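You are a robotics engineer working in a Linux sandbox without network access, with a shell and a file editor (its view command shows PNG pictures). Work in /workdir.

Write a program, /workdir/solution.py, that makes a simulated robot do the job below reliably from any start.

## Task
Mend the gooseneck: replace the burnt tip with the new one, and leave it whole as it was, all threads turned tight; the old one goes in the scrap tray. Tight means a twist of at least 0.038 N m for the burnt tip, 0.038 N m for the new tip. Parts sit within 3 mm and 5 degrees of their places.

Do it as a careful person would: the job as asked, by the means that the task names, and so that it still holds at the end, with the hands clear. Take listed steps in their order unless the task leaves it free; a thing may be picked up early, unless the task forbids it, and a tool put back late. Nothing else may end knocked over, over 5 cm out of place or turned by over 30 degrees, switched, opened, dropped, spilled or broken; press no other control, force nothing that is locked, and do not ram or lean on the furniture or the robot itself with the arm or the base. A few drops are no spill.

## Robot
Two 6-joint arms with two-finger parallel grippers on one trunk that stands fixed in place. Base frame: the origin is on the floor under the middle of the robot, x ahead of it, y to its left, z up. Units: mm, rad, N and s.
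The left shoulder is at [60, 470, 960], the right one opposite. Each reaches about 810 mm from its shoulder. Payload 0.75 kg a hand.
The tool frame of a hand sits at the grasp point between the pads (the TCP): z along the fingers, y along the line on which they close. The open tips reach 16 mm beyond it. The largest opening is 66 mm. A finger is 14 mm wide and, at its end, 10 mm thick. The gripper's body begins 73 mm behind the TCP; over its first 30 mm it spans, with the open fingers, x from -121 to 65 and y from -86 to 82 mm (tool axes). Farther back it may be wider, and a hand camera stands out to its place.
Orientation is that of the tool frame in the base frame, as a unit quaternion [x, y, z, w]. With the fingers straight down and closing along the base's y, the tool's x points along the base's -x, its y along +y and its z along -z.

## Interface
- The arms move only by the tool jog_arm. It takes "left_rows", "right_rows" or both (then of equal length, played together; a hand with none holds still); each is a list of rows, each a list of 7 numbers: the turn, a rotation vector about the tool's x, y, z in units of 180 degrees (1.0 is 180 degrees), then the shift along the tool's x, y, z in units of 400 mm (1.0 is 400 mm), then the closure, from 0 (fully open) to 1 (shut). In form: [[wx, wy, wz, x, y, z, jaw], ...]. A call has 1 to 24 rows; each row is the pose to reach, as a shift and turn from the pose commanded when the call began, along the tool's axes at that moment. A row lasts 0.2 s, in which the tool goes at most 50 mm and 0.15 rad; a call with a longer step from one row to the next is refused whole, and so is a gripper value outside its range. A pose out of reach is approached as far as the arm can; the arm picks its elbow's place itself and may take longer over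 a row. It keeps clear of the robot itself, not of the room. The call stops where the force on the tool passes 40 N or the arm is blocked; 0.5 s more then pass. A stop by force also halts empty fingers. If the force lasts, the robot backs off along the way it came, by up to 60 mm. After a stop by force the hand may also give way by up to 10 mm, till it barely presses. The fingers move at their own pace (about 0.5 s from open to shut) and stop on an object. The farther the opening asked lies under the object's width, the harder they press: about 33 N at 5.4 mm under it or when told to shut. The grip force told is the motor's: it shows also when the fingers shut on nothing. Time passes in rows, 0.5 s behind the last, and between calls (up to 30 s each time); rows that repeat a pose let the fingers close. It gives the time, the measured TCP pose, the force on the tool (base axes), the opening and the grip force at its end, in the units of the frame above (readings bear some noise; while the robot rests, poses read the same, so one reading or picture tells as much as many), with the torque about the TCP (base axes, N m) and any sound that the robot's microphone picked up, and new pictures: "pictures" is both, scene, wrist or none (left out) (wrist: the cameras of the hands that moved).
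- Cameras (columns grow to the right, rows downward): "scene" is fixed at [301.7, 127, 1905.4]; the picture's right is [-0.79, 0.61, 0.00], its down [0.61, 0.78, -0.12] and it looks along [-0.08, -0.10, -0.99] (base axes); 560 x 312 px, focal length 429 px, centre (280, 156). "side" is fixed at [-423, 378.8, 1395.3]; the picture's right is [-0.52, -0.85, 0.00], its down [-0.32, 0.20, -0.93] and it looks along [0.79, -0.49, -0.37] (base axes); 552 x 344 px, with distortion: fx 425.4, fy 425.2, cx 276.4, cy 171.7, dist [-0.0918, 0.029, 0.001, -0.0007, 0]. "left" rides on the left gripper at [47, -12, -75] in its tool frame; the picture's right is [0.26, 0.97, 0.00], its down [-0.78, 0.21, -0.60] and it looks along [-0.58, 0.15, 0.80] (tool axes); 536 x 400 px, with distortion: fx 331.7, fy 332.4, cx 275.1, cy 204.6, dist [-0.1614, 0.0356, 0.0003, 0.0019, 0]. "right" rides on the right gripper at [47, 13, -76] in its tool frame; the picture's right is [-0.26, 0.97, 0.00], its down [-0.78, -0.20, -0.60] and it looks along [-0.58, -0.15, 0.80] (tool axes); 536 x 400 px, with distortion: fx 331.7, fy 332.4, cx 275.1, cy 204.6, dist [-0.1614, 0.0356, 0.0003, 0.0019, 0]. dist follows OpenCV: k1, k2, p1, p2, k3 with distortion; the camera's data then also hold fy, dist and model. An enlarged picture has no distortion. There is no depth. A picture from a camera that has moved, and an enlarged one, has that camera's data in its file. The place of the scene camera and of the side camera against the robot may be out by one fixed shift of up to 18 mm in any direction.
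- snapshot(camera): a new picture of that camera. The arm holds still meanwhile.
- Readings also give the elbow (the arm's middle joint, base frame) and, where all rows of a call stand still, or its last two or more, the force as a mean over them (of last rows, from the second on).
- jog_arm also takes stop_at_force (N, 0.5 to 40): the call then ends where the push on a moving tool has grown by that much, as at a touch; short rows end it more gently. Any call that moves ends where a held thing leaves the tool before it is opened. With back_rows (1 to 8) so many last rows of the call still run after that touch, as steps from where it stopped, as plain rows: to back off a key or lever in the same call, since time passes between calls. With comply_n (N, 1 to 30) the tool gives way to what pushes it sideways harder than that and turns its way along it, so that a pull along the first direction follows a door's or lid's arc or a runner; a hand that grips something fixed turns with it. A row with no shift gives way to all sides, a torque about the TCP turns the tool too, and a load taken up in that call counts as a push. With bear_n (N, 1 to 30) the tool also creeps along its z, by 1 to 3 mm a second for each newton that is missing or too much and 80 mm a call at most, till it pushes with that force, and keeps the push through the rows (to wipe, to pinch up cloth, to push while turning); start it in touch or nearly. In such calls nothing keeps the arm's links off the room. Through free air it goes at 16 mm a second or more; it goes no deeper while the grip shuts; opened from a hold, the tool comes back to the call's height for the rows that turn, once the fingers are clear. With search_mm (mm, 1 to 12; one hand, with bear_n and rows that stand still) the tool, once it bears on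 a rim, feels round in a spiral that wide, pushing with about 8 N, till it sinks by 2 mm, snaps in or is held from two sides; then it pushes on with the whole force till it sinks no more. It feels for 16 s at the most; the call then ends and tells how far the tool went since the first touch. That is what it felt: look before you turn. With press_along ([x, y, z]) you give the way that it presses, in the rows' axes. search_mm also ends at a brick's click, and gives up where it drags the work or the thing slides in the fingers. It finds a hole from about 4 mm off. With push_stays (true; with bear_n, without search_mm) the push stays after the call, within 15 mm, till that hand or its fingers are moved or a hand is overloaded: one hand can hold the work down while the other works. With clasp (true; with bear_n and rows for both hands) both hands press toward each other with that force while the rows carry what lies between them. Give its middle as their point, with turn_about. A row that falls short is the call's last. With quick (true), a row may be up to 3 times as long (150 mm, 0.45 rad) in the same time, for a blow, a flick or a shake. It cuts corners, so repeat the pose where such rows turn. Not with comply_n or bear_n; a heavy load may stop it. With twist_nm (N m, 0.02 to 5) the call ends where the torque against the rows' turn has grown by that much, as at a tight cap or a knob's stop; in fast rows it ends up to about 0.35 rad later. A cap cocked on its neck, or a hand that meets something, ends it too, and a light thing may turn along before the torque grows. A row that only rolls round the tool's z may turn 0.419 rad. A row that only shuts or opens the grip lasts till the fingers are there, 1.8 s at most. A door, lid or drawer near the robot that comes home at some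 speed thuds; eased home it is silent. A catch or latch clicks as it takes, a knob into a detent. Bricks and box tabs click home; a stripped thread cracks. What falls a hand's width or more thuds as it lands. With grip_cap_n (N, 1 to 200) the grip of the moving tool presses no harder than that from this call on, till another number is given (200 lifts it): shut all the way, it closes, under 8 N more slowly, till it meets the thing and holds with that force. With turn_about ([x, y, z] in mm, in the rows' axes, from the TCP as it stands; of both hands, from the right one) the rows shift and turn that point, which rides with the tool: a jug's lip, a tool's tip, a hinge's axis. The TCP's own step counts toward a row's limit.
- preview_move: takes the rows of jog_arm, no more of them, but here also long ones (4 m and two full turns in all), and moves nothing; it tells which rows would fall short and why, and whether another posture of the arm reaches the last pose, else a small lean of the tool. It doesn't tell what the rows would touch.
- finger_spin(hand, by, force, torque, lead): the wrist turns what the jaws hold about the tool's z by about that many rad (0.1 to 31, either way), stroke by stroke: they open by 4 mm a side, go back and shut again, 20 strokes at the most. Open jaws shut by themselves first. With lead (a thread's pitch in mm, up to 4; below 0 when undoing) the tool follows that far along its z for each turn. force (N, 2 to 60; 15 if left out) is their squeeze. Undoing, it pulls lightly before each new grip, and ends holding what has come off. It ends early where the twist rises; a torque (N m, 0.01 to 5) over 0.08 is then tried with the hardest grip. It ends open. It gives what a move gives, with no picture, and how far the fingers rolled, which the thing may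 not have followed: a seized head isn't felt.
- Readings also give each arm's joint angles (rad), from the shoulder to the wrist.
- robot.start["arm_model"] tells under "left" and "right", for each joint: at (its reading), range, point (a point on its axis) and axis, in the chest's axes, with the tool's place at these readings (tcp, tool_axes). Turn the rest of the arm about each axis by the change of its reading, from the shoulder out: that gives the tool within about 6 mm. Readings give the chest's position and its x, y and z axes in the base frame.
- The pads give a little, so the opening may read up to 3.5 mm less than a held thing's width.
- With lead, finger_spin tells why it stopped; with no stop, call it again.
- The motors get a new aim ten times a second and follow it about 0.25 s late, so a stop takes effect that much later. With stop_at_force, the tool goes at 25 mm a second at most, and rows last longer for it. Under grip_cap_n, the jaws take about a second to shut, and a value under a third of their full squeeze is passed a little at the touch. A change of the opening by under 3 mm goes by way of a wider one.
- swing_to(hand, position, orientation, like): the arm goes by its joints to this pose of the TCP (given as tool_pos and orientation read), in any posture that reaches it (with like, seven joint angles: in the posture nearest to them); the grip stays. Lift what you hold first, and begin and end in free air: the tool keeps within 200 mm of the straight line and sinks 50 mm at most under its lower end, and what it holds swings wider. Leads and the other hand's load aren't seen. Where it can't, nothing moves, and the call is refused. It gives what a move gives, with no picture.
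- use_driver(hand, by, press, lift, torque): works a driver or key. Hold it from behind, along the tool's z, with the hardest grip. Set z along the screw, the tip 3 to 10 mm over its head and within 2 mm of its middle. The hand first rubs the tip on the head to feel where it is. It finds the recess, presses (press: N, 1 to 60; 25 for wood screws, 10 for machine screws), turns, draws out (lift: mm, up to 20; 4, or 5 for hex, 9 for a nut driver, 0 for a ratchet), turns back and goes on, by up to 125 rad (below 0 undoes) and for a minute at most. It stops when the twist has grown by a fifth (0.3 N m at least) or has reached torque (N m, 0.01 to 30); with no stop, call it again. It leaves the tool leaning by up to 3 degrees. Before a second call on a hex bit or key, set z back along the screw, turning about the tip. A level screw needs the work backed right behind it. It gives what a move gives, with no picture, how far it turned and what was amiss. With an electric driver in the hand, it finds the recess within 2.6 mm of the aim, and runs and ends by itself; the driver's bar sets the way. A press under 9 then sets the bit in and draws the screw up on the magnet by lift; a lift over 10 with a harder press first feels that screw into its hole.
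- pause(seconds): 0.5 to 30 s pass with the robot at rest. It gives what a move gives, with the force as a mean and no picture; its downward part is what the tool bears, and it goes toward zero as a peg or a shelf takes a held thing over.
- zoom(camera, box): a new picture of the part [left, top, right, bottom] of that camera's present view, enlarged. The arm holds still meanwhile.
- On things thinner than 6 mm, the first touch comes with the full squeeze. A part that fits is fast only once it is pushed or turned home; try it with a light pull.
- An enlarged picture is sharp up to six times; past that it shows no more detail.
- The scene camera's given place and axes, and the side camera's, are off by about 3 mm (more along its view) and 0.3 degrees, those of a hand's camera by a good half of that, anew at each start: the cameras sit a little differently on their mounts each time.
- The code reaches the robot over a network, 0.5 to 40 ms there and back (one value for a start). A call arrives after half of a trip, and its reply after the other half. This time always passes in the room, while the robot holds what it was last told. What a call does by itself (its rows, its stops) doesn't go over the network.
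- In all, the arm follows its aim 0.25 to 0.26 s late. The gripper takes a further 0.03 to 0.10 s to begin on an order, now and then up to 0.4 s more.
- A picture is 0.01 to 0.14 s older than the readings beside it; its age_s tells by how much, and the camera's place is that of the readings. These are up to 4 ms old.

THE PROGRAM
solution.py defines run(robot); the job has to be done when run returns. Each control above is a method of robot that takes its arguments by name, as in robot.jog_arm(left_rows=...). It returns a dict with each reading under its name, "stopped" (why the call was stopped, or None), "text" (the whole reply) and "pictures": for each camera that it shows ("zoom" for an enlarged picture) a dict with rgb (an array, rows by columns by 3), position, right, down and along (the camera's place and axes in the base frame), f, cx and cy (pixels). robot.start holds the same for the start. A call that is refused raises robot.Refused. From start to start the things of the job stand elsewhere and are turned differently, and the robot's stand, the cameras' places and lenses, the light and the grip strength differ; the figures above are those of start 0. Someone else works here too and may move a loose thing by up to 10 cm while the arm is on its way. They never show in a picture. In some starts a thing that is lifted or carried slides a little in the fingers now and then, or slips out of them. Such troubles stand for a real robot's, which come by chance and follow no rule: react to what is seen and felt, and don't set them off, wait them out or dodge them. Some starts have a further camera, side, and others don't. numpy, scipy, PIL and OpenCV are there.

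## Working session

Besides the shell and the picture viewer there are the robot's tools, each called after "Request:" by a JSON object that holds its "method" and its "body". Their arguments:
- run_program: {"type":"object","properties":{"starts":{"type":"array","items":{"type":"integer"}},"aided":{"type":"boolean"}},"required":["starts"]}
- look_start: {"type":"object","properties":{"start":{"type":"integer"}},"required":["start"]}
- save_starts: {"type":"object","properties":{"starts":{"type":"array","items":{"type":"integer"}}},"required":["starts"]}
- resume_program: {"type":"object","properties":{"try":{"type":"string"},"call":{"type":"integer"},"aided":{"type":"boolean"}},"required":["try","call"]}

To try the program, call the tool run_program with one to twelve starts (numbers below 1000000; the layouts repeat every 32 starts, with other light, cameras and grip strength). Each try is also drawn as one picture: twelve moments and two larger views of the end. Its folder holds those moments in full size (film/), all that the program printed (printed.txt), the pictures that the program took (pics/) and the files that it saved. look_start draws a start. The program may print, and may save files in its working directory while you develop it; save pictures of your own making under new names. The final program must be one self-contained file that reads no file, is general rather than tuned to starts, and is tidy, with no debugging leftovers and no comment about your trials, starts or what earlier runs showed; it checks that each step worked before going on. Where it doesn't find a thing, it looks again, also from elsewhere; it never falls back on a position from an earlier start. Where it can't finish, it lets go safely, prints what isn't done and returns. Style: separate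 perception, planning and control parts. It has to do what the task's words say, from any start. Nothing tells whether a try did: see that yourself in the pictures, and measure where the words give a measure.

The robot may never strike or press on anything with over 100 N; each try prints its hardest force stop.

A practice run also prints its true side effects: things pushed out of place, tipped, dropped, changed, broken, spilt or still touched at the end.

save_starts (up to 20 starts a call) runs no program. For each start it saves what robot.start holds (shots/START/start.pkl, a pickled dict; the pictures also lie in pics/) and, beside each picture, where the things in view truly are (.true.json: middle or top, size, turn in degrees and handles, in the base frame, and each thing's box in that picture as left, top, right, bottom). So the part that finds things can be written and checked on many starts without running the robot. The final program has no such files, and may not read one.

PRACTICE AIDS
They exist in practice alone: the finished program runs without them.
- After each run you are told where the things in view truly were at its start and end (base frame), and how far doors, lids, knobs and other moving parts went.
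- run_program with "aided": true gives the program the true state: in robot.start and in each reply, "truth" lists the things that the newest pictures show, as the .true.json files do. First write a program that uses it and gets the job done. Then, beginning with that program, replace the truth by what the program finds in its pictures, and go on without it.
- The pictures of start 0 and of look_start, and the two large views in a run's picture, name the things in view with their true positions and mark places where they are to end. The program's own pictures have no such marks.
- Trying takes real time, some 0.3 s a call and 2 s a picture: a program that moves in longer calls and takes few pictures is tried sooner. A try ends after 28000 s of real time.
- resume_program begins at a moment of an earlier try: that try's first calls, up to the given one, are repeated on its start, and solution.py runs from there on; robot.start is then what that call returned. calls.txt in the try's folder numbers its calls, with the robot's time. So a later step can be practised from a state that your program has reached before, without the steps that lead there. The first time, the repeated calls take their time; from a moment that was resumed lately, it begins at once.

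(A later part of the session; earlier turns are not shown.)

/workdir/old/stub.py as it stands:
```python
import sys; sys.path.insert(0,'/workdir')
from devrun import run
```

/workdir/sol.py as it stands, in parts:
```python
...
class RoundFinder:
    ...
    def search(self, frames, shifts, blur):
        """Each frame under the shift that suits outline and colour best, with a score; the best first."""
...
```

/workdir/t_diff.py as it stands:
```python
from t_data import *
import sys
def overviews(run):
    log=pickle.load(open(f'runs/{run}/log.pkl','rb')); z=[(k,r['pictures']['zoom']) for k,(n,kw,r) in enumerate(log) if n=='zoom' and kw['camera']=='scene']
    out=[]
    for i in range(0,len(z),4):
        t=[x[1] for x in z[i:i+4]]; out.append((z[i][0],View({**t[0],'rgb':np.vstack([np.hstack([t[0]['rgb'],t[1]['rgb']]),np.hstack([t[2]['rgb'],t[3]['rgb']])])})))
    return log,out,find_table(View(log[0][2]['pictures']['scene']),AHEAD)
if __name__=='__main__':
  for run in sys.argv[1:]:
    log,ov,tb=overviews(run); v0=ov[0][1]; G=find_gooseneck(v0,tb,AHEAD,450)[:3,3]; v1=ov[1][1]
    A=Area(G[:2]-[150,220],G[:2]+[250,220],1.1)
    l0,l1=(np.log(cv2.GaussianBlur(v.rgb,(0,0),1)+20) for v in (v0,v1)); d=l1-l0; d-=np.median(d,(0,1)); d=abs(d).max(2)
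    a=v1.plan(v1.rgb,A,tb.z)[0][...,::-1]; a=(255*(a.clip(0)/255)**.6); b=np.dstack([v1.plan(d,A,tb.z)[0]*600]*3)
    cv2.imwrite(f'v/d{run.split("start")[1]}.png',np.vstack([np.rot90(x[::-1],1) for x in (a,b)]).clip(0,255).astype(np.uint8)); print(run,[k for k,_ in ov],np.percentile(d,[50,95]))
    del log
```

Request:
{"method": "run_program", "body": {"starts": [284,285,286,287,288,296,311,312,313,314,315,321]}}

```text
start 284: the program ran to its end; ended at 391 s after 274 calls; force stops 0; side effects: none; picture: runs/038_start284/film.png
truly, at the start (base frame, mm): new tip middle [455.0, -169.0, 868.0], turned 171.0 degrees; push-on nozzle middle [350.0, -100.0, 975.0], turned -90.0 degrees; burnt tip middle [350.0, -100.0, 986.0], turned -90.0 degrees; scrap top [416.0, 78.0, 854.0], turned -112.0 degrees; scrap tray middle [416.0, 78.0, 862.0], turned -112.0 degrees; wire brush middle [560.0, -50.0, 870.0], turned -85.0 degrees; steel test strip middle [575.0, 200.0, 853.0], turned -95.0 degrees
truly, at the end (base frame, mm): new tip middle [350.0, -100.0, 986.0], turned -6.0 degrees; push-on nozzle middle [350.0, -100.0, 975.0], turned -89.0 degrees; burnt tip middle [411.0, 71.0, 859.0], turned -45.0 degrees; scrap top [416.0, 78.0, 854.0], turned -112.0 degrees; steel test strip middle [580.0, 360.0, 853.0], turned -87.0 degrees
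truly, parts that move: torch trigger slides from 0 (shut) to 3 (open) mm: -0 at the start, -0 to -0 on the way, -0 at the end
The gooseneck is mended.

start 285: the program ran to its end; ended at 605 s after 411 calls; force stops 0; side effects: none; picture: runs/038_start285/film.png
truly, at the start (base frame, mm): new tip middle [449.0, -74.0, 868.0], turned -12.0 degrees; push-on nozzle middle [350.0, 0.0, 975.0], turned -90.0 degrees; scrap top [326.0, 190.0, 854.0], turned -109.0 degrees; scrap tray middle [326.0, 190.0, 862.0], turned -109.0 degrees; wire brush middle [560.0, 50.0, 870.0], turned -85.0 degrees
truly, at the end (base frame, mm): new tip middle [350.0, 0.0, 986.0], turned 131.0 degrees; push-on nozzle middle [350.0, 0.0, 975.0], turned -90.0 degrees; burnt tip middle [332.0, 181.0, 859.0], turned 50.0 degrees; scrap top [326.0, 190.0, 854.0], turned -109.0 degrees; scrap tray middle [326.0, 190.0, 862.0], turned -109.0 degrees
truly, parts that move: torch trigger slides from 0 (shut) to 3 (open) mm: -0 at the start, -0 to -0 on the way, -0 at the end
Mishap in unscrewing the burnt tip: the fingers missed the burnt tip.
Mishap in unscrewing the burnt tip: the fingers missed the burnt tip.
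The gooseneck is mended.

start 286: the program ran to its end; ended at 466 s after 321 calls; force stops 0; side effects: none; picture: runs/038_start286/film.png
truly, at the start (base frame, mm): new tip middle [411.0, -222.0, 868.0], turned 168.0 degrees; push-on nozzle middle [350.0, -200.0, 975.0], turned -90.0 degrees; scrap top [441.0, -107.0, 854.0], turned -91.0 degrees; scrap tray middle [441.0, -107.0, 862.0], turned -91.0 degrees; wire brush middle [560.0, -150.0, 870.0], turned -85.0 degrees
truly, at the end (base frame, mm): new tip middle [350.0, -200.0, 986.0], turned -9.0 degrees; push-on nozzle middle [350.0, -200.0, 975.0], turned -90.0 degrees; burnt tip middle [434.0, -110.0, 859.0], turned -46.0 degrees; scrap top [441.0, -107.0, 854.0], turned -91.0 degrees
truly, parts that move: torch trigger slides from 0 (shut) to 3 (open) mm: -0 at the start, -0 to -0 on the way, -0 at the end
The gooseneck is mended.

start 287: the program ran to its end; ended at 598 s after 406 calls; force stops 0; side effects: none; picture: runs/038_start287/film.png
truly, at the start (base frame, mm): new tip middle [307.0, -41.0, 876.0], turned -33.0 degrees; push-on nozzle middle [350.0, -50.0, 975.0], turned -90.0 degrees; burnt tip middle [350.0, -50.0, 986.0], turned -90.0 degrees; scrap top [304.0, 174.0, 854.0], turned -63.0 degrees; scrap tray middle [304.0, 174.0, 862.0], turned -63.0 degrees; wire brush middle [560.0, 0.0, 870.0], turned -85.0 degrees; steel test strip middle [575.0, 250.0, 853.0], turned -95.0 degrees
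truly, at the end (base frame, mm): new tip middle [350.0, -50.0, 986.0], turned 146.0 degrees; push-on nozzle middle [350.0, -50.0, 975.0], turned -90.0 degrees; burnt tip middle [298.0, 165.0, 859.0], turned -19.0 degrees; scrap top [304.0, 174.0, 854.0], turned -63.0 degrees; steel test strip middle [580.0, 410.0, 853.0], turned -87.0 degrees; scrap tray middle [304.0, 174.0, 862.0], turned -63.0 degrees
truly, parts that move: torch trigger slides from 0 (shut) to 3 (open) mm: -0 at the start, -0 to -0 on the way, -0 at the end
Mishap in screwing the new tip in: the new tip sits crooked in the fingers.
The gooseneck is mended.

start 288: the program ran to its end; ended at 523 s after 358 calls; force stops 0; side effects: none; picture: runs/038_start288/film.png
truly, at the start (base frame, mm): new tip middle [254.0, 51.0, 868.0], turned -151.0 degrees; push-on nozzle middle [350.0, 0.0, 975.0], turned -90.0 degrees; scrap top [374.0, 188.0, 854.0], turned -68.0 degrees; scrap tray middle [374.0, 188.0, 862.0], turned -68.0 degrees; steel test strip middle [575.0, 300.0, 853.0], turned -95.0 degrees; wire brush middle [560.0, 50.0, 870.0], turned -85.0 degrees
truly, at the end (base frame, mm): new tip middle [350.0, 0.0, 986.0], turned 34.0 degrees; push-on nozzle middle [350.0, 0.0, 975.0], turned -90.0 degrees; burnt tip middle [378.0, 179.0, 859.0], turned 45.0 degrees; scrap top [374.0, 188.0, 854.0], turned -68.0 degrees; steel test strip middle [580.0, 460.0, 853.0], turned -87.0 degrees; scrap tray middle [374.0, 188.0, 862.0], turned -68.0 degrees; steel test strip middle [575.0, 300.0, 853.0], turned -95.0 degrees
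truly, parts that move: torch trigger slides from 0 (shut) to 3 (open) mm: -0 at the start, -0 to -0 on the way, -0 at the end
Mishap in unscrewing the burnt tip: the fingers missed the burnt tip.
The gooseneck is mended.

start 296: the program ran to its end; ended at 498 s after 331 calls; force stops 0; side effects: none; picture: runs/038_start296/film.png
truly, at the start (base frame, mm): new tip middle [347.0, -25.0, 868.0], turned -117.0 degrees; push-on nozzle middle [400.0, 50.0, 975.0], turned -90.0 degrees; scrap top [511.0, 195.0, 854.0], turned -78.0 degrees; scrap tray middle [511.0, 195.0, 862.0], turned -78.0 degrees
truly, at the end (base frame, mm): new tip middle [400.0, 50.0, 986.0], turned 74.0 degrees; push-on nozzle middle [400.0, 50.0, 975.0], turned -90.0 degrees; burnt tip middle [502.0, 186.0, 859.0], turned -112.0 degrees; scrap top [511.0, 195.0, 854.0], turned -78.0 degrees
truly, parts that move: torch trigger slides from 0 (shut) to 3 (open) mm: -0 at the start, -0 to -0 on the way, -0 at the end
The gooseneck is mended.

start 311: the program ran to its end; ended at 391 s after 274 calls; force stops 0; side effects: none; picture: runs/038_start311/film.png
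truly, at the start (base frame, mm): new tip middle [502.0, -200.0, 868.0], turned 13.0 degrees; push-on nozzle middle [400.0, -250.0, 975.0], turned -90.0 degrees; scrap top [365.0, -10.0, 854.0], turned -79.0 degrees; wire brush middle [610.0, -200.0, 870.0], turned -85.0 degrees; scrap tray middle [365.0, -10.0, 862.0], turned -79.0 degrees
truly, at the end (base frame, mm): new tip middle [400.0, -250.0, 986.0], turned 164.0 degrees; push-on nozzle middle [400.0, -250.0, 975.0], turned -90.0 degrees; burnt tip middle [353.0, -12.0, 859.0], turned 143.0 degrees; scrap top [365.0, -10.0, 854.0], turned -79.0 degrees
truly, parts that move: torch trigger slides from 0 (shut) to 3 (open) mm: -0 at the start, -0 to -0 on the way, -0 at the end
The gooseneck is mended.

start 312: the program ran to its end; ended at 405 s after 280 calls; force stops 0; side effects: none; picture: runs/038_start312/film.png
truly, at the start (base frame, mm): new tip middle [285.0, -172.0, 868.0], turned 179.0 degrees; push-on nozzle middle [350.0, -100.0, 975.0], turned -90.0 degrees; scrap top [396.0, 100.0, 854.0], turned -79.0 degrees; wire brush middle [560.0, -50.0, 870.0], turned -85.0 degrees; steel test strip middle [580.0, 360.0, 853.0], turned -87.0 degrees; scrap tray middle [396.0, 100.0, 862.0], turned -79.0 degrees
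truly, at the end (base frame, mm): new tip middle [350.0, -100.0, 986.0], turned -41.0 degrees; push-on nozzle middle [350.0, -100.0, 975.0], turned -90.0 degrees; burnt tip middle [387.0, 97.0, 859.0], turned 142.0 degrees; scrap top [396.0, 100.0, 854.0], turned -79.0 degrees; steel test strip middle [580.0, 360.0, 853.0], turned -87.0 degrees
truly, parts that move: torch trigger slides from 0 (shut) to 3 (open) mm: -0 at the start, -0 to -0 on the way, -0 at the end
The gooseneck is mended.

start 313: the program ran to its end; ended at 505 s after 331 calls; force stops 0; side effects: none; picture: runs/038_start313/film.png
truly, at the start (base frame, mm): new tip middle [339.0, 89.0, 868.0], turned 155.0 degrees; push-on nozzle middle [350.0, -50.0, 975.0], turned -90.0 degrees; scrap top [446.0, 93.0, 854.0], turned -81.0 degrees; scrap tray middle [446.0, 93.0, 862.0], turned -81.0 degrees; steel test strip middle [575.0, 250.0, 853.0], turned -95.0 degrees; wire brush middle [560.0, 0.0, 870.0], turned -85.0 degrees
truly, at the end (base frame, mm): new tip middle [350.0, -50.0, 986.0], turned 6.0 degrees; push-on nozzle middle [349.0, -50.0, 975.0], turned -86.0 degrees; burnt tip middle [443.0, 90.0, 859.0], turned -16.0 degrees; scrap top [446.0, 93.0, 854.0], turned -81.0 degrees; steel test strip middle [580.0, 410.0, 853.0], turned -87.0 degrees
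truly, parts that move: torch trigger slides from 0 (shut) to 3 (open) mm: -0 at the start, -0 to -0 on the way, -0 at the end
The gooseneck is mended.

start 314: the program ran to its end; ended at 410 s after 288 calls; force stops 0; side effects: none; picture: runs/038_start314/film.png
truly, at the start (base frame, mm): new tip middle [456.0, -95.0, 868.0], turned 47.0 degrees; push-on nozzle middle [350.0, -100.0, 975.0], turned -90.0 degrees; burnt tip middle [350.0, -100.0, 986.0], turned -90.0 degrees; scrap top [420.0, 90.0, 854.0], turned -106.0 degrees; scrap tray middle [420.0, 90.0, 862.0], turned -106.0 degrees; wire brush middle [560.0, -50.0, 870.0], turned -85.0 degrees; steel test strip middle [575.0, 200.0, 853.0], turned -95.0 degrees
truly, at the end (base frame, mm): new tip middle [350.0, -100.0, 986.0], turned -149.0 degrees; push-on nozzle middle [350.0, -100.0, 975.0], turned -86.0 degrees; burnt tip middle [422.0, 85.0, 859.0], turned 12.0 degrees; scrap top [420.0, 90.0, 854.0], turned -106.0 degrees; steel test strip middle [580.0, 360.0, 853.0], turned -87.0 degrees
truly, parts that move: torch trigger slides from 0 (shut) to 3 (open) mm: -0 at the start, -0 to -0 on the way, -0 at the end
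The gooseneck is mended.

start 315: the program ran to its end; ended at 388 s after 268 calls; force stops 0; side effects: none; picture: runs/038_start315/film.png
truly, at the start (base frame, mm): new tip middle [454.0, -182.0, 868.0], turned 81.0 degrees; push-on nozzle middle [400.0, -250.0, 975.0], turned -90.0 degrees; scrap top [397.0, -79.0, 854.0], turned -90.0 degrees; scrap tray middle [397.0, -79.0, 862.0], turned -90.0 degrees
truly, at the end (base frame, mm): new tip middle [400.0, -250.0, 986.0], turned -95.0 degrees; push-on nozzle middle [400.0, -249.0, 975.0], turned -90.0 degrees; burnt tip middle [387.0, -82.0, 859.0], turned -48.0 degrees; scrap top [397.0, -79.0, 854.0], turned -90.0 degrees
truly, parts that move: torch trigger slides from 0 (shut) to 3 (open) mm: -0 at the start, -0 to -0 on the way, -0 at the end
The gooseneck is mended.

start 321: the program ran to its end; ended at 406 s after 285 calls; force stops 0; side effects: none; picture: runs/038_start321/film.png
truly, at the start (base frame, mm): new tip middle [415.0, -130.0, 868.0], turned -104.0 degrees; push-on nozzle middle [350.0, -200.0, 975.0], turned -90.0 degrees; burnt tip middle [350.0, -200.0, 986.0], turned -90.0 degrees; scrap top [326.0, 44.0, 854.0], turned -73.0 degrees; wire brush middle [560.0, -150.0, 870.0], turned -85.0 degrees
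truly, at the end (base frame, mm): new tip middle [350.0, -200.0, 986.0], turned 54.0 degrees; push-on nozzle middle [350.0, -200.0, 975.0], turned -90.0 degrees; burnt tip middle [323.0, 37.0, 859.0], turned -31.0 degrees; scrap top [326.0, 44.0, 854.0], turned -73.0 degrees
truly, parts that move: torch trigger slides from 0 (shut) to 3 (open) mm: -0 at the start, -0 to -0 on the way, -0 at the end
The gooseneck is mended.
```

View /workdir/runs/038_start285/film.png

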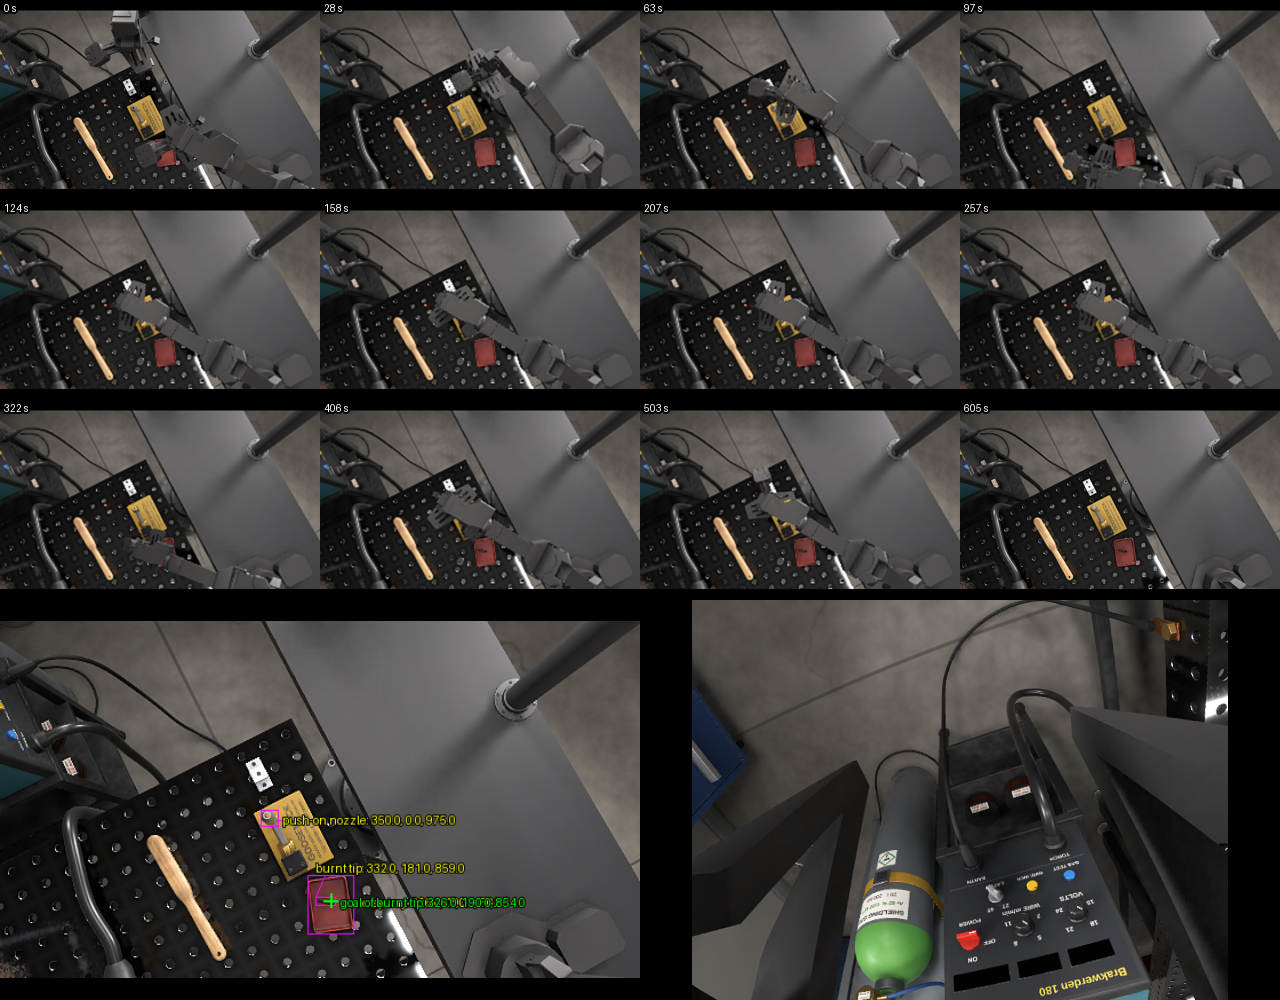

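```bash
cd /workdir; cp old/stub.py solution.py; cat src/k_kin.py
```

```text
# ======================================================================================================
# Planning: the arms' kinematics
# ======================================================================================================

class Kinematics:
    """Closed-form kinematics of one arm: waist, shoulder, elbow and a roll-pitch-roll wrist."""

    JOINTS = [0, 1, 3, 4, 5, 6]

    def __init__(self, start, side):
        model = start["arm_model"][side]
        mirror = np.sign(model["axis"][0][2])
        self.signs = np.array([mirror, 1, 1, mirror, 1, mirror])
        points, at = np.array(model["point"]), self.angles(model["at"])
        upper, fore = points[3] - points[1], points[5] - points[3]
        self.shoulder = np.array(start["chest position"]) + points[1] @ np.array(start["chest axes"])
        self.upper, self.fore = np.linalg.norm(upper), np.linalg.norm(fore)
        self.hand = np.linalg.norm(np.array(model["tcp"]) - points[5])
        self.straight = np.arctan2(upper @ level(at[0]), upper[2]) - at[1]
        self.limits = np.sort(np.array(model["range"])[self.JOINTS] * self.signs[:, None])

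    def angles(self, reading):
        """The six angles of a joint reading, counted the same way round on both arms."""
        return np.array(reading)[self.JOINTS] * self.signs

    def links(self, q):
        """Elbow, wrist and tool pose at the joint angles q."""
        waist = about(2, q[0])
        fore = waist @ about(1, q[1] + q[2])
        elbow = self.shoulder + self.upper * (waist @ about(1, q[1] + self.straight))[:, 2]
        wrist = elbow + self.fore * fore[:, 2]
        tool = fore @ about(2, q[3]) @ about(1, q[4]) @ about(2, q[5])
        return elbow, wrist, pose(tool, wrist + self.hand * tool[:, 2])

    def forward(self, q):
        return self.links(q)[2]

    def jacobian(self, q):
        here = self.forward(q)
        steps = [self.forward(q + step) for step in 1e-5 * np.eye(6)]
        return np.array([np.r_[T[:3, 3] - here[:3, 3], turn_of(T[:3, :3] @ here[:3, :3].T)] for T in steps]).T / 1e-5

    def inverse(self, T, roll_near=0.0):
        """Joint angles with the elbow up; the arm is straight where the pose is too far."""
        x, y, z = T[:3, 3] - self.hand * T[:3, 2] - self.shoulder
        out = np.hypot(x, y)
        cosine = (out ** 2 + z ** 2 - self.upper ** 2 - self.fore ** 2) / (2 * self.upper * self.fore)
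        bend = np.arccos(np.clip(cosine, -1, 1))
        slope = np.arctan2(out, z) - np.arctan2(self.fore * np.sin(bend), self.upper + self.fore * np.cos(bend))
        waist = np.arctan2(y, x)
        R = (about(2, waist) @ about(1, slope + bend)).T @ T[:3, :3]
        roll = roll_near + (np.arctan2(R[2, 1], -R[2, 0]) - roll_near + np.pi) % (2 * np.pi) - np.pi
        return np.array([waist, slope - self.straight, bend + self.straight,
                         np.arctan2(R[1, 2], R[0, 2]), np.arccos(np.clip(R[2, 2], -1, 1)), roll])

    def bend(self, q):
        return q[2] - self.straight

    def comfortable(self, q):
        """Clear of the joints' ends, of the straight elbow and of the straight wrist."""
        inside = (q > self.limits[:, 0] + 0.08).all() and (q < self.limits[:, 1] - 0.08).all()
        return inside and self.bend(q) > 0.3 and q[4] > 0.3 and abs(q[3]) < 1.6
```

Request:
{"method": "run_program", "body": {"starts": [285,287,288], "aided": true}}

```text
start 285: the program ran to its end; ended at 544 s after 372 calls; force stops 0; side effects: none; picture: runs/039_start285/film.png
truly, at the start (base frame, mm): new tip middle [449.0, -74.0, 868.0], turned -12.0 degrees; push-on nozzle middle [350.0, 0.0, 975.0], turned -90.0 degrees; scrap top [326.0, 190.0, 854.0], turned -109.0 degrees; scrap tray middle [326.0, 190.0, 862.0], turned -109.0 degrees; wire brush middle [560.0, 50.0, 870.0], turned -85.0 degrees
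truly, at the end (base frame, mm): new tip middle [350.0, 0.0, 986.0], turned 173.0 degrees; push-on nozzle middle [350.0, 0.0, 975.0], turned -90.0 degrees; burnt tip middle [332.0, 180.0, 859.0], turned 51.0 degrees; scrap top [326.0, 190.0, 854.0], turned -109.0 degrees; scrap tray middle [326.0, 190.0, 862.0], turned -109.0 degrees
truly, parts that move: torch trigger slides from 0 (shut) to 3 (open) mm: -0 at the start, -0 to -0 on the way, -0 at the end
The gooseneck is mended.

start 287: the program ran to its end; ended at 639 s after 406 calls; force stops 0; side effects: none; picture: runs/039_start287/film.png
truly, at the start (base frame, mm): new tip middle [307.0, -41.0, 876.0], turned -33.0 degrees; push-on nozzle middle [350.0, -50.0, 975.0], turned -90.0 degrees; burnt tip middle [350.0, -50.0, 986.0], turned -90.0 degrees; scrap top [304.0, 174.0, 854.0], turned -63.0 degrees; scrap tray middle [304.0, 174.0, 862.0], turned -63.0 degrees; wire brush middle [560.0, 0.0, 870.0], turned -85.0 degrees; steel test strip middle [575.0, 250.0, 853.0], turned -95.0 degrees
truly, at the end (base frame, mm): new tip middle [350.0, -50.0, 986.0], turned 142.0 degrees; push-on nozzle middle [350.0, -50.0, 975.0], turned 98.0 degrees; burnt tip middle [299.0, 169.0, 859.0], turned -42.0 degrees; scrap top [304.0, 174.0, 854.0], turned -63.0 degrees; steel test strip middle [580.0, 410.0, 853.0], turned -87.0 degrees; scrap tray middle [304.0, 174.0, 862.0], turned -63.0 degrees
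truly, parts that move: torch trigger slides from 0 (shut) to 3 (open) mm: -0 at the start, -0 to -0 on the way, -0 at the end
Mishap in taking the nozzle off: the right arm was stopped: stopped in row 10 (right hand): the held thing left the tool; the commanded pose is now the measured one.
The gooseneck is mended.

start 288: the program ran to its end; ended at 534 s after 378 calls; force stops 0; side effects: none; picture: runs/039_start288/film.png
truly, at the start (base frame, mm): new tip middle [254.0, 51.0, 868.0], turned -151.0 degrees; push-on nozzle middle [350.0, 0.0, 975.0], turned -90.0 degrees; scrap top [374.0, 188.0, 854.0], turned -68.0 degrees; scrap tray middle [374.0, 188.0, 862.0], turned -68.0 degrees; steel test strip middle [575.0, 300.0, 853.0], turned -95.0 degrees; wire brush middle [560.0, 50.0, 870.0], turned -85.0 degrees
truly, at the end (base frame, mm): new tip middle [350.0, 0.0, 986.0], turned -9.0 degrees; push-on nozzle middle [351.0, 0.0, 975.0], turned -86.0 degrees; burnt tip middle [377.0, 180.0, 859.0], turned 46.0 degrees; scrap top [374.0, 188.0, 854.0], turned -68.0 degrees; steel test strip middle [580.0, 460.0, 853.0], turned -87.0 degrees; scrap tray middle [374.0, 188.0, 862.0], turned -68.0 degrees; steel test strip middle [575.0, 300.0, 853.0], turned -95.0 degrees
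truly, parts that move: torch trigger slides from 0 (shut) to 3 (open) mm: -0 at the start, -0 to -0 on the way, -0 at the end
Mishap in screwing the new tip in: the fingers missed the new tip.
The gooseneck is mended.
```

```bash
cd /workdir; cp sol.py solution.py; grep -E 'settle|shut|free|PRINT|==|pick' runs/039_start285/trace.txt | cut -c1-130 | sed -n 1,95p
```

```text
  0   0.0 == survey real 4
 28  47.7 == take_nozzle_off real 73
 28  47.7 pick left nozzle [ 0.   0.  92.3] ax[ 0.   0.  57.3] lean 10 cost 1.5 [-1.   0.6  0.6 -0.   1.7  0. ]
 45  81.8 settle 6 [ 0.4 -0.1 -4.4] F [ 0.8 -0.8 -1. ]
 46  82.8 shut nozzle 23.7 hold [ 4.   0.  31.2] [ -9.6  -0.  -56.5]
 62 112.4 settle 2 [-0.4  0.1 -0.4] F [ 0.2  0.2 -1.6]
 65 117.6 == unscrew_burnt_tip real 190
 79 137.8 settle 6 [-0.9  0.7  4.3] F [-4.4  8.  -2.7]
 80 138.7 shut burnt tip 9.0 hold [-0.7 -0.  34.7] [  2.8   0.  -57.2]
 87 149.0 free False 1.3 [-1, -1, -3, -1, -15, -1]
 94 159.0 settle 3 [ 0.7 -0.1 -1.1] F [-0.9  2.7 -1.3]
 95 159.9 shut burnt tip 8.5 hold [-1.3 -0.  27.5] [  2.5   0.  -57.2]
101 169.0 free False -0.0 [0, 0, 0, -7, 8]
109 180.4 settle 4 [-0.1 -0.3  4.1] F [-5.9  8.9 -3.2]
110 181.3 shut burnt tip 9.0 hold [-1.4 -0.  32.6] [  2.7   0.  -57.2]
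116 190.8 free False -0.7 [-4, -6, 1, -9, -3]
122 199.3 settle 1 [ 0.4  0.2 -0.3] F [ 2.5 -5.3  2.4]
123 200.6 shut burnt tip 9.1 hold [-1.2 -0.  25. ] [  2.2   0.  -57.3]
130 211.3 free False -0.4 [0, -8, -1, 0, -11, 4]
139 223.6 settle 4 [0.5 0.6 3.8] F [ 0.4 -2.2  1.8]
140 224.5 shut burnt tip 8.7 hold [-1.1 -0.  29.8] [  2.4   0.  -57.2]
145 231.8 free True 7.0 [0, -4, -3, -4]
149 234.7 == scrap_burnt_tip real 350
166 262.6 == screw_new_tip_in real 397
166 262.6 pick left new tip [ 99.3 -74.4  -0. ] ax[-0.   0.  57.3] lean 25 cost 1.1 [-0.9  1.   0.5 -0.1  1.2  0.2]
181 292.6 settle 6 [ 0.6  0.6 -0.7] F [ 3.3 -4.9  0.3]
182 293.5 shut new tip 9.0 hold [ 8.6 -0.  23.7] [-24.2   0.  -51.9]
198 315.5 settle 6 [-1.1  1.4 -1.2] F [-0.7  0.8 -0.8]
201 319.9 pick left new tip [125.2 126.4   0. ] ax[-0.  -0.  57.3] lean -0 cost 0.0 [-0.7  0.7  1.   0.   1.5  0.1]
216 337.1 settle 6 [-0.  -0.2  0.4] F [ 5.2 -4.8  1.1]
217 338.0 shut new tip 9.0 hold [-0.5 -0.  26.8] [  0.1   0.  -57.3]
233 360.9 settle 6 [-0.9  0.6  2.9] F [-4.3  8.7 -2.7]
239 370.4 free False 0.5 [-3, -6, -22, 7]
245 378.9 settle 2 [-0.2 -0.6 -0.7] F [ 3.6 -7.2  2.5]
246 379.9 shut new tip 8.9 hold [-1.4  0.  23.3] [  2.4  -0.  -57.2]
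262 398.8 settle 4 [-1.  1. -4.] F [-1.1  2.8 -2.5]
263 399.7 shut new tip 9.0 hold [ 0.6  0.  21.3] [  1.8  -0.  -57.3]
279 418.6 settle 4 [ 0.3 -0.1 -1.5] F [-3.1  5.6 -3.1]
280 419.5 shut new tip 8.9 hold [-0.8  0.  26.3] [  2.4  -0.  -57.2]
295 436.6 settle 3 [-0.3  0.2  0.5] F [ 2.3 -3.7  1.7]
296 437.5 shut new tip 8.6 hold [-1.   0.  28.7] [  2.5  -0.  -57.2]
312 455.1 == put_nozzle_on real 660
312 455.1 pick left nozzle [ 74.7 175.9  -0.1] ax[ 0.  -0.  57.3] lean 10 cost 0.5 [-0.7  0.3  1.6 -0.   1.1  0.1]
325 476.8 settle 5 [0.3 0.1 0.6] F [-0.6  0.3 -1.7]
326 477.7 shut nozzle 23.4 hold [ 5.5 -0.  36.1] [-10.    0.  -56.4]
336 494.3 settle 4 [-0.7 -0.3 -2. ] F [-1.3  1.8 -3.1]
346 506.3 settle 6 [ 0.8 -1.  -0.6] F [ 1.1 -1.5 -0.2]
353 514.4 settle 3 [-0.7  1.  -1.8] F [-0.5  1.6 -2.6]
368 532.9 == clear_hands real 775
372 544.3 PRINT The gooseneck is mended.
```

```bash
cd /workdir; grep -B16 -A8 'PRINT Mishap' runs/039_start288/trace.txt | cut -c1-200; echo; grep -B8 -A30 'PRINT Mishap' runs/039_start287/trace.txt | cut -c1-200; cat dev.py; cat t_aim.py
```

```text
232 341.1 roll 9/0.04 8/-0.02 4/-0.04 5/-0.03 5/0.02 11/-0.04 8/0.03 8/0.00 at [ -0.1  -0.6 145.2] F [  6.4 -10.6   7.9]
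233 342.0 release [ -0.6  -0.5 121.3] ax[ 0.2  0.3 57.3] F [ 6.2 -8.6  2.9]
234 345.5 roll -7/0.02 at [ -0.9  -0.2 147.8] F [-3.7  6.3 -2.6]
237 347.5 look l True (0, 0) [ 0.5 -0.2 -4.5] z143
241 352.9 settle 4 [-0.8 -1.8 -2.6] F [ 2.6 -4.2  0.5]
242 353.8 shut new tip 8.6 hold [-1.5  0.  24.1] [  1.7  -0.  -57.3]
250 361.3 roll 9/0.02 10/0.02 8/-0.02 12/0.02 3/0.03 4/-0.02 9/0.01 10/0.01 at [  0.9   0.4 144.1] F [ 1.  -1.9 -0.4]
251 362.2 release [  0.2   0.7 120. ] ax[ 0.1  0.4 57.3] F [ 6.4 -8.8  2.7]
252 365.8 roll -3/0.02 at [ -0.4  -0.5 149.2] F [-1.3  1.8 -0.9]
255 368.2 settle 1 [ 0.2 -0.1 -1.5] F [ 2.6 -3.7  1.1]
256 369.1 shut new tip 8.7 hold [-1.   0.  26.5] [  1.8  -0.  -57.3]
264 376.7 roll 5/0.00 6/-0.03 3/0.02 9/0.04 10/0.02 11/0.00 6/0.01 3/-0.03 at [  0.2   0.3 145.7] F [-2.3  1.9 -0.6]
265 377.9 release [ -0.    0.3 119.2] ax[ 0.4  0.2 57.3] F [-0.8  2.4 -1.9]
266 381.6 roll -4/0.01 at [ -1.   -1.  145.7] F [ 2.4 -3.5  2.5]
269 383.6 look l True (0, 0) [ 0.6 -0.4 -1.3] z144
273 389.0 settle 4 [ 0.4  0.2 -7.5] F [  6.8 -12.    3.4]
274 389.9 PRINT Mishap in screwing the new tip in: the fingers missed the new tip.
282 402.2 look l True (0, 0) [-1.6 -1.3 -0.7] z234
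286 408.1 look l True (0, 0) [ 1.2 -0.1  1.5] z235
287 408.1 neck new tip True 0.81/0.98 [  0.1  -0.6 118.4] ax[ 0.1  0.5 57.3]
294 421.9 look l True (0, 0) [0.4 0.4 0.8] z189
305 435.5 settle 6 [0.5 1.3 6.1] F [-4.1  7.5 -1.1]
306 436.4 shut new tip 8.9 hold [ 0.3  0.  34.6] [  1.7  -0.  -57.3]
310 440.1 roll 7/0.02 4/0.00 11/0.00 21/0.15 at [ -0.8   0.2 152.9] F [ 3.3 -3.7 10.4]
311 441.1 roll 14/0.10 at [ -1.1  -0.1 152.1] F [-1.7  1.4  1.5]

 31  59.1 look r True (0, 0) [ 0.8 -0.8  0.8] z201
 32  59.1 confirm True 0.68/0.93 [-0.8 -0.9  0. ]
 36  63.9 look r True (0, 0) [-0.1  0.3  0.7] z133
 37  65.4 settle 1 [0.3 0.2 0.9] F [1.4 1.5 0.6]
 38  66.3 shut nozzle 23.3 hold [ 3.5 -0.  36.8] [ -5.1   0.  -57.1]
 39  69.0 !! pop None
 42  70.1 hold q 0.94/0.86 [ 1.8 -0.1 37.1] [ -4.7   0.1 -57.1] foot [ -0.   -0.8 117.3]
 44  79.9 !! thud stopped in row 10 (right hand): the held thing left the tool; the commanded pose is now the measured one
 44  79.9 PRINT Mishap in taking the nozzle off: the right arm was stopped: stopped in row 10 (right hand): the held thing left the tool; the commanded pose is now the measured one.
 46  83.4 release [ 27.1 -11.  186.7] ax[-0.1  0.1 57.3] F [-3.9 -5.  -4.2]
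 53  90.7 look r True (0, 0) [-0.6  0.6  0.3] z249
 57  96.3 look r True (0, 0) [ 0.5 -0.8 -0.2] z210
 62 106.8 look r True (0, 0) [-0.7  0.3 -0.6] z208
 63 106.8 neck nozzle False 0.27/0.12 [ 27.1 -11.  186.7] ax[-0.1  0.1 57.3]
 72 120.9 look r True (0, 0) [0.9 0.4 1.1] z103
 76 127.6 look r True (0, 0) [-0.3  0.4 -0.9] z119
 77 127.6 measure nozzle [ 98.  -21.6  12. ] True 0.93/0.86 [124.9 -29.4  12.1] ax[-55.6  14.   -0.2]
 77 127.6 == unscrew_burnt_tip real 203
 84 141.8 look r True (0, 0) [ 0.4 -0.4  0.7] z188
 93 153.1 settle 6 [-0.1  0.  -1.9] F [4.5 5.3 1.8]
 94 154.0 shut burnt tip 8.6 hold [ 0.  -0.  27.3] [ -0.    0.  -57.3]
 95 157.5 roll -3/-0.01 at [  0.7  -0.5 146.1] F [-0.2  1.3 -0.4]
 97 159.8 free False 0.7 [-8, 0]
 98 160.7 release [  0.9  -0.4 119.5] ax[ 0.   0.1 57.3] F [0.6 0.  0.4]
 99 164.2 roll 7/0.00 at [  1.2  -0.3 146.1] F [ 0.7  0.8 -0.5]
101 165.3 look r True (0, 0) [-0.1  0.6  1.1] z147
102 166.8 settle 1 [ 0.7 -0.2 -0.8] F [-2.5 -3.9 -1.8]
103 167.7 shut burnt tip 8.8 hold [ 0.  -0.  27.8] [ -0.2   0.  -57.3]
104 171.2 roll -4/0.01 at [  0.6  -0.3 147.5] F [-1.6 -1.8 -1.2]
106 173.5 free False 1.1 [-13, -5]
107 174.9 release [  0.5  -0.6 120.9] ax[ 0.1  0.4 57.3] F [-2.7 -4.2 -2.5]
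108 178.4 roll 10/0.00 at [  0.1  -1.1 146.3] F [-1.7 -2.8 -3.5]
112 182.5 settle 2 [-0.2 -0.1  0.3] F [ 0.3  0.3 -0.2]
113 183.5 shut burnt tip 8.6 hold [ 0.1 -0.  27.4] [  0.1   0.  -57.3]
114 187.0 roll -7/0.00 at [  0.8  -0.1 149.8] F [2.8 3.3 6.7]
117 190.2 free False 0.1 [-3, -18, -1]
118 191.2 release [ -0.2   0.1 122.6] ax[ 0.5  0.1 57.3] F [2.8 3.4 1.7]
119 194.7 roll 10/-0.04 at [  0.5   0.2 150.6] F [-1.2 -0.1  0.5]
122 197.2 settle 1 [ 0.7  0.4 -0.5] F [-2.4 -4.2 -3.1]
import pickle,numpy as np
np.set_printoptions(precision=1,suppress=True,linewidth=220)
class Logged:
    def __init__(s,robot):
        s._r=robot; s.start=robot.start; s.Refused=robot.Refused; s.log=[('start',{},robot.start)]
    def __getattr__(s,name):
        def f(**kw):
            r=getattr(s._r,name)(**kw); s.log.append((name,kw,r)); return r
        return f
    def save(s): pickle.dump(s.log,open('log.pkl','wb'))
import pickle,sys,numpy as np
from sol import *
def aims_of(run):
    log=pickle.load(open(f'runs/{run}/log.pkl','rb')); start=log[0][2]; out=[]
    kin={s:Kinematics(start,s) for s in ('left','right')}; T={}; q={}
    for k,(n,kw,rep) in enumerate(log):
        if n=='swing_to':
            s=kw['hand']; T[s]=pose(Rotation.from_quat(kw['orientation']).as_matrix(),kw['position']); q[s]=kin[s].angles(kw['like'])
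            out.append((k,s,np.array([q[s]]),kin[s].angles(rep[s+'_joint angles']),rep))
        if n=='jog_arm':
            s='left' if 'left_rows' in kw else 'right'
            if s not in T: continue
            rows=np.array(kw[s+'_rows']); Ts=[T[s]@pose(turn(r[:3]*np.pi),r[3:6]*400) for r in rows]; qs=[]
            for X in Ts: q[s]=kin[s].inverse(X,q[s][5]); qs.append(q[s])
            T[s]=Ts[-1]; out.append((k,s,np.array(qs),kin[s].angles(rep[s+'_joint angles']),rep))
            if rep.get('stopped'): del T[s]
    return out
if __name__=='__main__':
    np.set_printoptions(precision=1,suppress=True,linewidth=200)
    lo,hi=int(sys.argv[2]),int(sys.argv[3]); prev=None
    for k,s,qs,r,rep in aims_of(sys.argv[1]):
        if lo<=k<=hi:
            lead=qs[-2] if len(qs)>1 else qs[-1]
            print(k,len(qs),'moved',(r-prev)[:3]*1e3,'read-lead-SAG',(r-lead-SAG)[[0,1,2,4]]*1e3,'read-rest-SAG',(r-qs[-1]-SAG)[[0,1,2,4]]*1e3,'F',np.array(rep[s+'_wrist_force']))
        prev=r
```

```bash
cd /workdir; ls runs/039_start285/; for a in "039_start285 72 80" "039_start285 104 110" "039_start285 133 140" "039_start288 266 274" "039_start288 297 306"; do echo $a; python3 t_aim.py $a; done
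```

```text
calls.txt
f017_neck0.jpg
f017_neck1.jpg
f028_meas0.jpg
f028_meas1.jpg
f034_conf0.jpg
f050_hold0.jpg
f055_hold0.jpg
f060_hold0.jpg
f149_hold0.jpg
f154_hold0.jpg
f166_meas0.jpg
f166_meas1.jpg
f172_conf0.jpg
f188_hold0.jpg
f192_hold0.jpg
f207_conf0.jpg
f223_hold0.jpg
f227_hold0.jpg
f312_neck0.jpg
f312_neck1.jpg
f317_conf0.jpg
f332_hold0.jpg
f340_hold0.jpg
f350_hold0.jpg
f368_neck0.jpg
f368_neck1.jpg
film
film.png
log.pkl
pics
printed.txt
rec.pkl
solution.py
trace.txt
039_start285 72 80
74 4 moved [ 0. -9. 39.] read-lead-SAG [-5.1 15.3 10.4 -9.9] read-rest-SAG [ -2.9   1.3  17.4 -11.4] F [ 0.8 -2.3 -1.3]
75 4 moved [  4.  -3. -11.] read-lead-SAG [-3.1 13.1 13.4 -5.9] read-rest-SAG [ 1.1 -1.7  6.4 -4.4] F [-2.9  5.4 -3. ]
76 4 moved [ 0.  0. 11.] read-lead-SAG [  3.3 -15.7  28.9 -16.9] read-rest-SAG [  1.1  -1.7  17.4 -12.4] F [ 5.5 -8.5  2.8]
77 4 moved [  0.   3. -30.] read-lead-SAG [  4.1 -14.    4.5  -2.5] read-rest-SAG [  1.1   1.3 -12.6   7.6] F [-5.4  9.4 -2.4]
78 4 moved [ 0.  0. 23.] read-lead-SAG [  4.9  14.9   9.  -13.5] read-rest-SAG [ 1.1  1.3 10.4 -9.4] F [ 4.3 -9.   2.9]
79 4 moved [ -2. -12.  -5.] read-lead-SAG [ 3.7  3.8 16.9 -5.2] read-rest-SAG [ -0.9 -10.7   5.4  -0.4] F [-4.4  8.  -2.7]
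80 1 moved [ 0.  0. -2.] read-lead-SAG [ -0.9 -10.7   3.4   0.6] read-rest-SAG [ -0.9 -10.7   3.4   0.6] F [-1.   0.8  1.6]
039_start285 104 110
106 4 moved [  0. -21.  82.] read-lead-SAG [-0.4 26.8 -4.2 -2.3] read-rest-SAG [-0.4 12.8  2.8 -3.8] F [ 2.9 -5.4  1. ]
107 5 moved [  0. -11.   0.] read-lead-SAG [-0.4 21.4  9.8 -5.3] read-rest-SAG [-0.4  1.8  2.8 -3.8] F [-1.7  2.3 -1.6]
108 4 moved [  0. -12.   2.] read-lead-SAG [-0.4 10.6 13.8 -7.9] read-rest-SAG [ -0.4 -10.2   4.8  -3.8] F [-1.3  1.4  0.4]
109 4 moved [  0.  10. -18.] read-lead-SAG [ -0.4 -14.2  -0.9   1.5] read-rest-SAG [ -0.4  -0.2 -13.2   8.2] F [-5.9  8.9 -3.2]
110 1 moved [ 0.  0. -3.] read-lead-SAG [ -0.4  -0.2 -16.2  12.2] read-rest-SAG [ -0.4  -0.2 -16.2  12.2] F [ 2.1 -4.1  4.7]
039_start285 133 140
136 4 moved [  0. -10.  40.] read-lead-SAG [-4.1 26.9  0.5 -4.2] read-rest-SAG [-1.9 12.9  7.5 -5.7] F [  7.9 -12.7   1.6]
137 5 moved [  3.  -9. -10.] read-lead-SAG [-2.4 23.5  4.5 -4.2] read-rest-SAG [ 1.1  3.9 -2.5 -2.7] F [ 2.  -3.3  0.8]
138 4 moved [ 0.  0. -2.] read-lead-SAG [ 3.3 26.2 -6.2  2.9] read-rest-SAG [ 1.1  3.9 -4.5  6.3] F [-1.1  2.1 -0.5]
139 4 moved [  0.  -2. -12.] read-lead-SAG [  4.1  27.  -21.4  10.8] read-rest-SAG [  1.1   1.9 -16.5  13.3] F [ 0.4 -2.2  1.8]
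140 1 moved [-1.  0.  2.] read-lead-SAG [  0.1   1.9 -14.5  11.3] read-rest-SAG [  0.1   1.9 -14.5  11.3] F [-4.5  7.6 -0.5]
039_start288 266 274
266 15 moved [-2.  0.  0.] read-lead-SAG [-2.   4.4 -0.3 -0.5] read-rest-SAG [-2.   4.4 -0.3 -0.5] F [ 2.4 -3.5  2.5]
270 4 moved [  2.  -2. -11.] read-lead-SAG [-1.2 15.8 -3.9  4.9] read-rest-SAG [  1.    1.8 -10.9   6.4] F [-6.3  8.  -3.2]
271 4 moved [ 0.  0. -3.] read-lead-SAG [  3.2  17.  -20.9   7.9] read-rest-SAG [  1.    1.8 -13.9   6.4] F [-2.8  3.2 -1. ]
272 4 moved [0. 0. 5.] read-lead-SAG [  3.8  18.3 -21.5   8.3] read-rest-SAG [ 1.   1.8 -8.9  2.4] F [ 1.7 -0.9  0.9]
273 4 moved [ 0. -5. 40.] read-lead-SAG [  4.5  14.5  12.9 -16. ] read-rest-SAG [  1.   -3.2  31.1 -23.6] F [  6.8 -12.    3.4]
274 1 moved [0. 0. 3.] read-lead-SAG [  1.   -3.2  34.1 -23.6] read-rest-SAG [  1.   -3.2  34.1 -23.6] F [-3.6  5.1 -5.9]
039_start288 297 306
300 5 moved [  0. -12.  63.] read-lead-SAG [-0.8 18.6  1.7 -5.9] read-rest-SAG [-0.8  4.6  8.7 -7.4] F [-0.6  0.3 -1.9]
301 4 moved [0. 0. 6.] read-lead-SAG [ -0.8  21.9  21.7 -10.9] read-rest-SAG [-0.8  4.6 14.7 -9.4] F [-1.4  0.9 -2.5]
302 5 moved [  0.  -3. -25.] read-lead-SAG [-0.8 22.1  2.3 -4.5] read-rest-SAG [ -0.8   1.6 -10.3   2.6] F [ 1.3 -2.2  1. ]
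303 4 moved [  2.   1. -10.] read-lead-SAG [  1.2  24.3 -21.7   9.9] read-rest-SAG [  1.2   2.6 -20.3  13.6] F [-4.4  6.3 -2.7]
304 4 moved [ 0.  0. 19.] read-lead-SAG [ 3.4 26.1 -8.3 -2.5] read-rest-SAG [ 1.2  2.6 -1.3 -4.4] F [ 5.3 -7.5  2.3]
305 4 moved [  0. -12.  -2.] read-lead-SAG [  4.3  15.9 -11.2  -0.7] read-rest-SAG [ 1.2 -9.4 -3.3  4.6] F [-4.1  7.5 -1.1]
306 1 moved [-2.  2.  0.] read-lead-SAG [-0.8 -7.4 -3.3  6.6] read-rest-SAG [-0.8 -7.4 -3.3  6.6] F [-8.1 12.8  0.4]
```

```bash
cd /workdir; cat t_lead.py; python3 - <<'E'
import glob,re,numpy as np
# residuals of settle by layout
from collections import defaultdict
D=defaultdict(list)
for f in glob.glob('runs/0[23]*/trace.txt'):
    st=int(re.search(r'start(\d+)',f).group(1))
    for l in open(f):
        m=re.search(r'settle (\d+) \[([^\]]*)\]',l)
        if m: D[st%32].append([int(m.group(1)),*map(float,m.group(2).split())])
for k in sorted(D):
    a=np.array(D[k]); print(k,len(a),'calls %.1f'%a[:,0].mean(),'xy>1: %.2f'%(np.hypot(a[:,1],a[:,2])>1).mean(),'z>2.5: %.2f'%(abs(a[:,3])>2.5).mean(),'max z %.1f'%abs(a[:,3]).max())
E
```

```text
"candidates from the change in the overview, against the truth"
from t_diff import *
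import re,time
NAMES={'nozzle':('push-on nozzle',NOZZLE),'burnt tip':('burnt tip',TIP),'new tip':('new tip',TIP)}
for run in sys.argv[1:]:
    log,ov,tb=overviews(run); v0=ov[0][1]; G=find_gooseneck(v0,tb,AHEAD,450); tr0={t['name']:t for t in log[0][2]['truth']}; off=G[:3,3]-np.r_[tr0['push-on nozzle']['centre'][:2],850]
    L=open(f'runs/{run}/trace.txt').read().split('\n')
    for i,l in enumerate(L):
        if ' DROP ' not in l: continue
        k=int(l.split()[0]); name=l.split('DROP ')[1].split(' [')[0]; k1,v=next((x for x in ov if x[0]>k),(0,0))
        if not k1 or k1>k+30: continue
        true=[t for kk in range(k+2,min(k1+60,len(log))) for t in log[kk][2].get('truth') or [] if t['name']==NAMES[name][0]]
        parts={}
        for m in L[:i]:
            if ' release [' in m and 'nozzle' not in parts: parts['nozzle']=np.array(re.findall(r'-?[\d.]+',m.split('release')[1])[:3],float)
        t0=time.time(); ch=changes(v,v0); v.hide(NOZZLE.surface(moved(G,NOZZLE_SEAT*UP)))
        if name!='nozzle': v.hide(NOZZLE.surface(pose(position=G[:3,3]+parts['nozzle'])),margin=2)
        c=RoundFinder([v],NAMES[name][1],lambda _:ch).candidates(tb,G[:3,3],400,lambda p:True)[:4]
        print(run[-3:],name,'true',true and (np.array(true[0]['centre'])+off-G[:3,3]).round(),[(x-G[:3,3]).astype(int).tolist() for x in c],'%.0fs'%(time.time()-t0))
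    del log
0 70 calls 3.5 xy>1: 0.19 z>2.5: 0.19 max z 7.5
1 44 calls 2.5 xy>1: 0.05 z>2.5: 0.00 max z 1.9
2 12 calls 2.9 xy>1: 0.00 z>2.5: 0.08 max z 2.9
3 57 calls 2.9 xy>1: 0.11 z>2.5: 0.00 max z 2.5
4 14 calls 2.2 xy>1: 0.14 z>2.5: 0.00 max z 1.5
5 43 calls 2.9 xy>1: 0.16 z>2.5: 0.02 max z 2.8
6 34 calls 2.8 xy>1: 0.09 z>2.5: 0.03 max z 2.7
7 90 calls 2.6 xy>1: 0.12 z>2.5: 0.00 max z 2.1
8 71 calls 2.9 xy>1: 0.06 z>2.5: 0.07 max z 6.9
9 19 calls 3.1 xy>1: 0.11 z>2.5: 0.00 max z 1.9
10 34 calls 3.1 xy>1: 0.12 z>2.5: 0.00 max z 1.7
11 31 calls 3.1 xy>1: 0.29 z>2.5: 0.03 max z 3.3
12 13 calls 2.4 xy>1: 0.08 z>2.5: 0.00 max z 2.5
13 50 calls 3.2 xy>1: 0.10 z>2.5: 0.02 max z 3.8
14 13 calls 2.6 xy>1: 0.08 z>2.5: 0.00 max z 1.7
15 35 calls 2.7 xy>1: 0.11 z>2.5: 0.03 max z 5.7
16 53 calls 3.4 xy>1: 0.15 z>2.5: 0.02 max z 3.1
17 22 calls 2.3 xy>1: 0.05 z>2.5: 0.00 max z 1.6
18 12 calls 2.9 xy>1: 0.17 z>2.5: 0.00 max z 0.8
19 38 calls 2.8 xy>1: 0.05 z>2.5: 0.03 max z 2.9
20 28 calls 2.7 xy>1: 0.00 z>2.5: 0.04 max z 2.6
21 29 calls 3.1 xy>1: 0.14 z>2.5: 0.03 max z 3.3
22 15 calls 3.0 xy>1: 0.00 z>2.5: 0.00 max z 1.9
23 50 calls 2.3 xy>1: 0.04 z>2.5: 0.00 max z 1.8
24 41 calls 3.1 xy>1: 0.12 z>2.5: 0.02 max z 4.5
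25 54 calls 3.3 xy>1: 0.22 z>2.5: 0.06 max z 7.2
26 52 calls 2.8 xy>1: 0.04 z>2.5: 0.02 max z 2.7
27 42 calls 2.4 xy>1: 0.05 z>2.5: 0.00 max z 2.4
28 11 calls 2.1 xy>1: 0.00 z>2.5: 0.00 max z 1.2
29 56 calls 3.6 xy>1: 0.21 z>2.5: 0.16 max z 4.5
30 51 calls 2.7 xy>1: 0.08 z>2.5: 0.00 max z 2.0
31 42 calls 3.5 xy>1: 0.12 z>2.5: 0.05 max z 3.5
```

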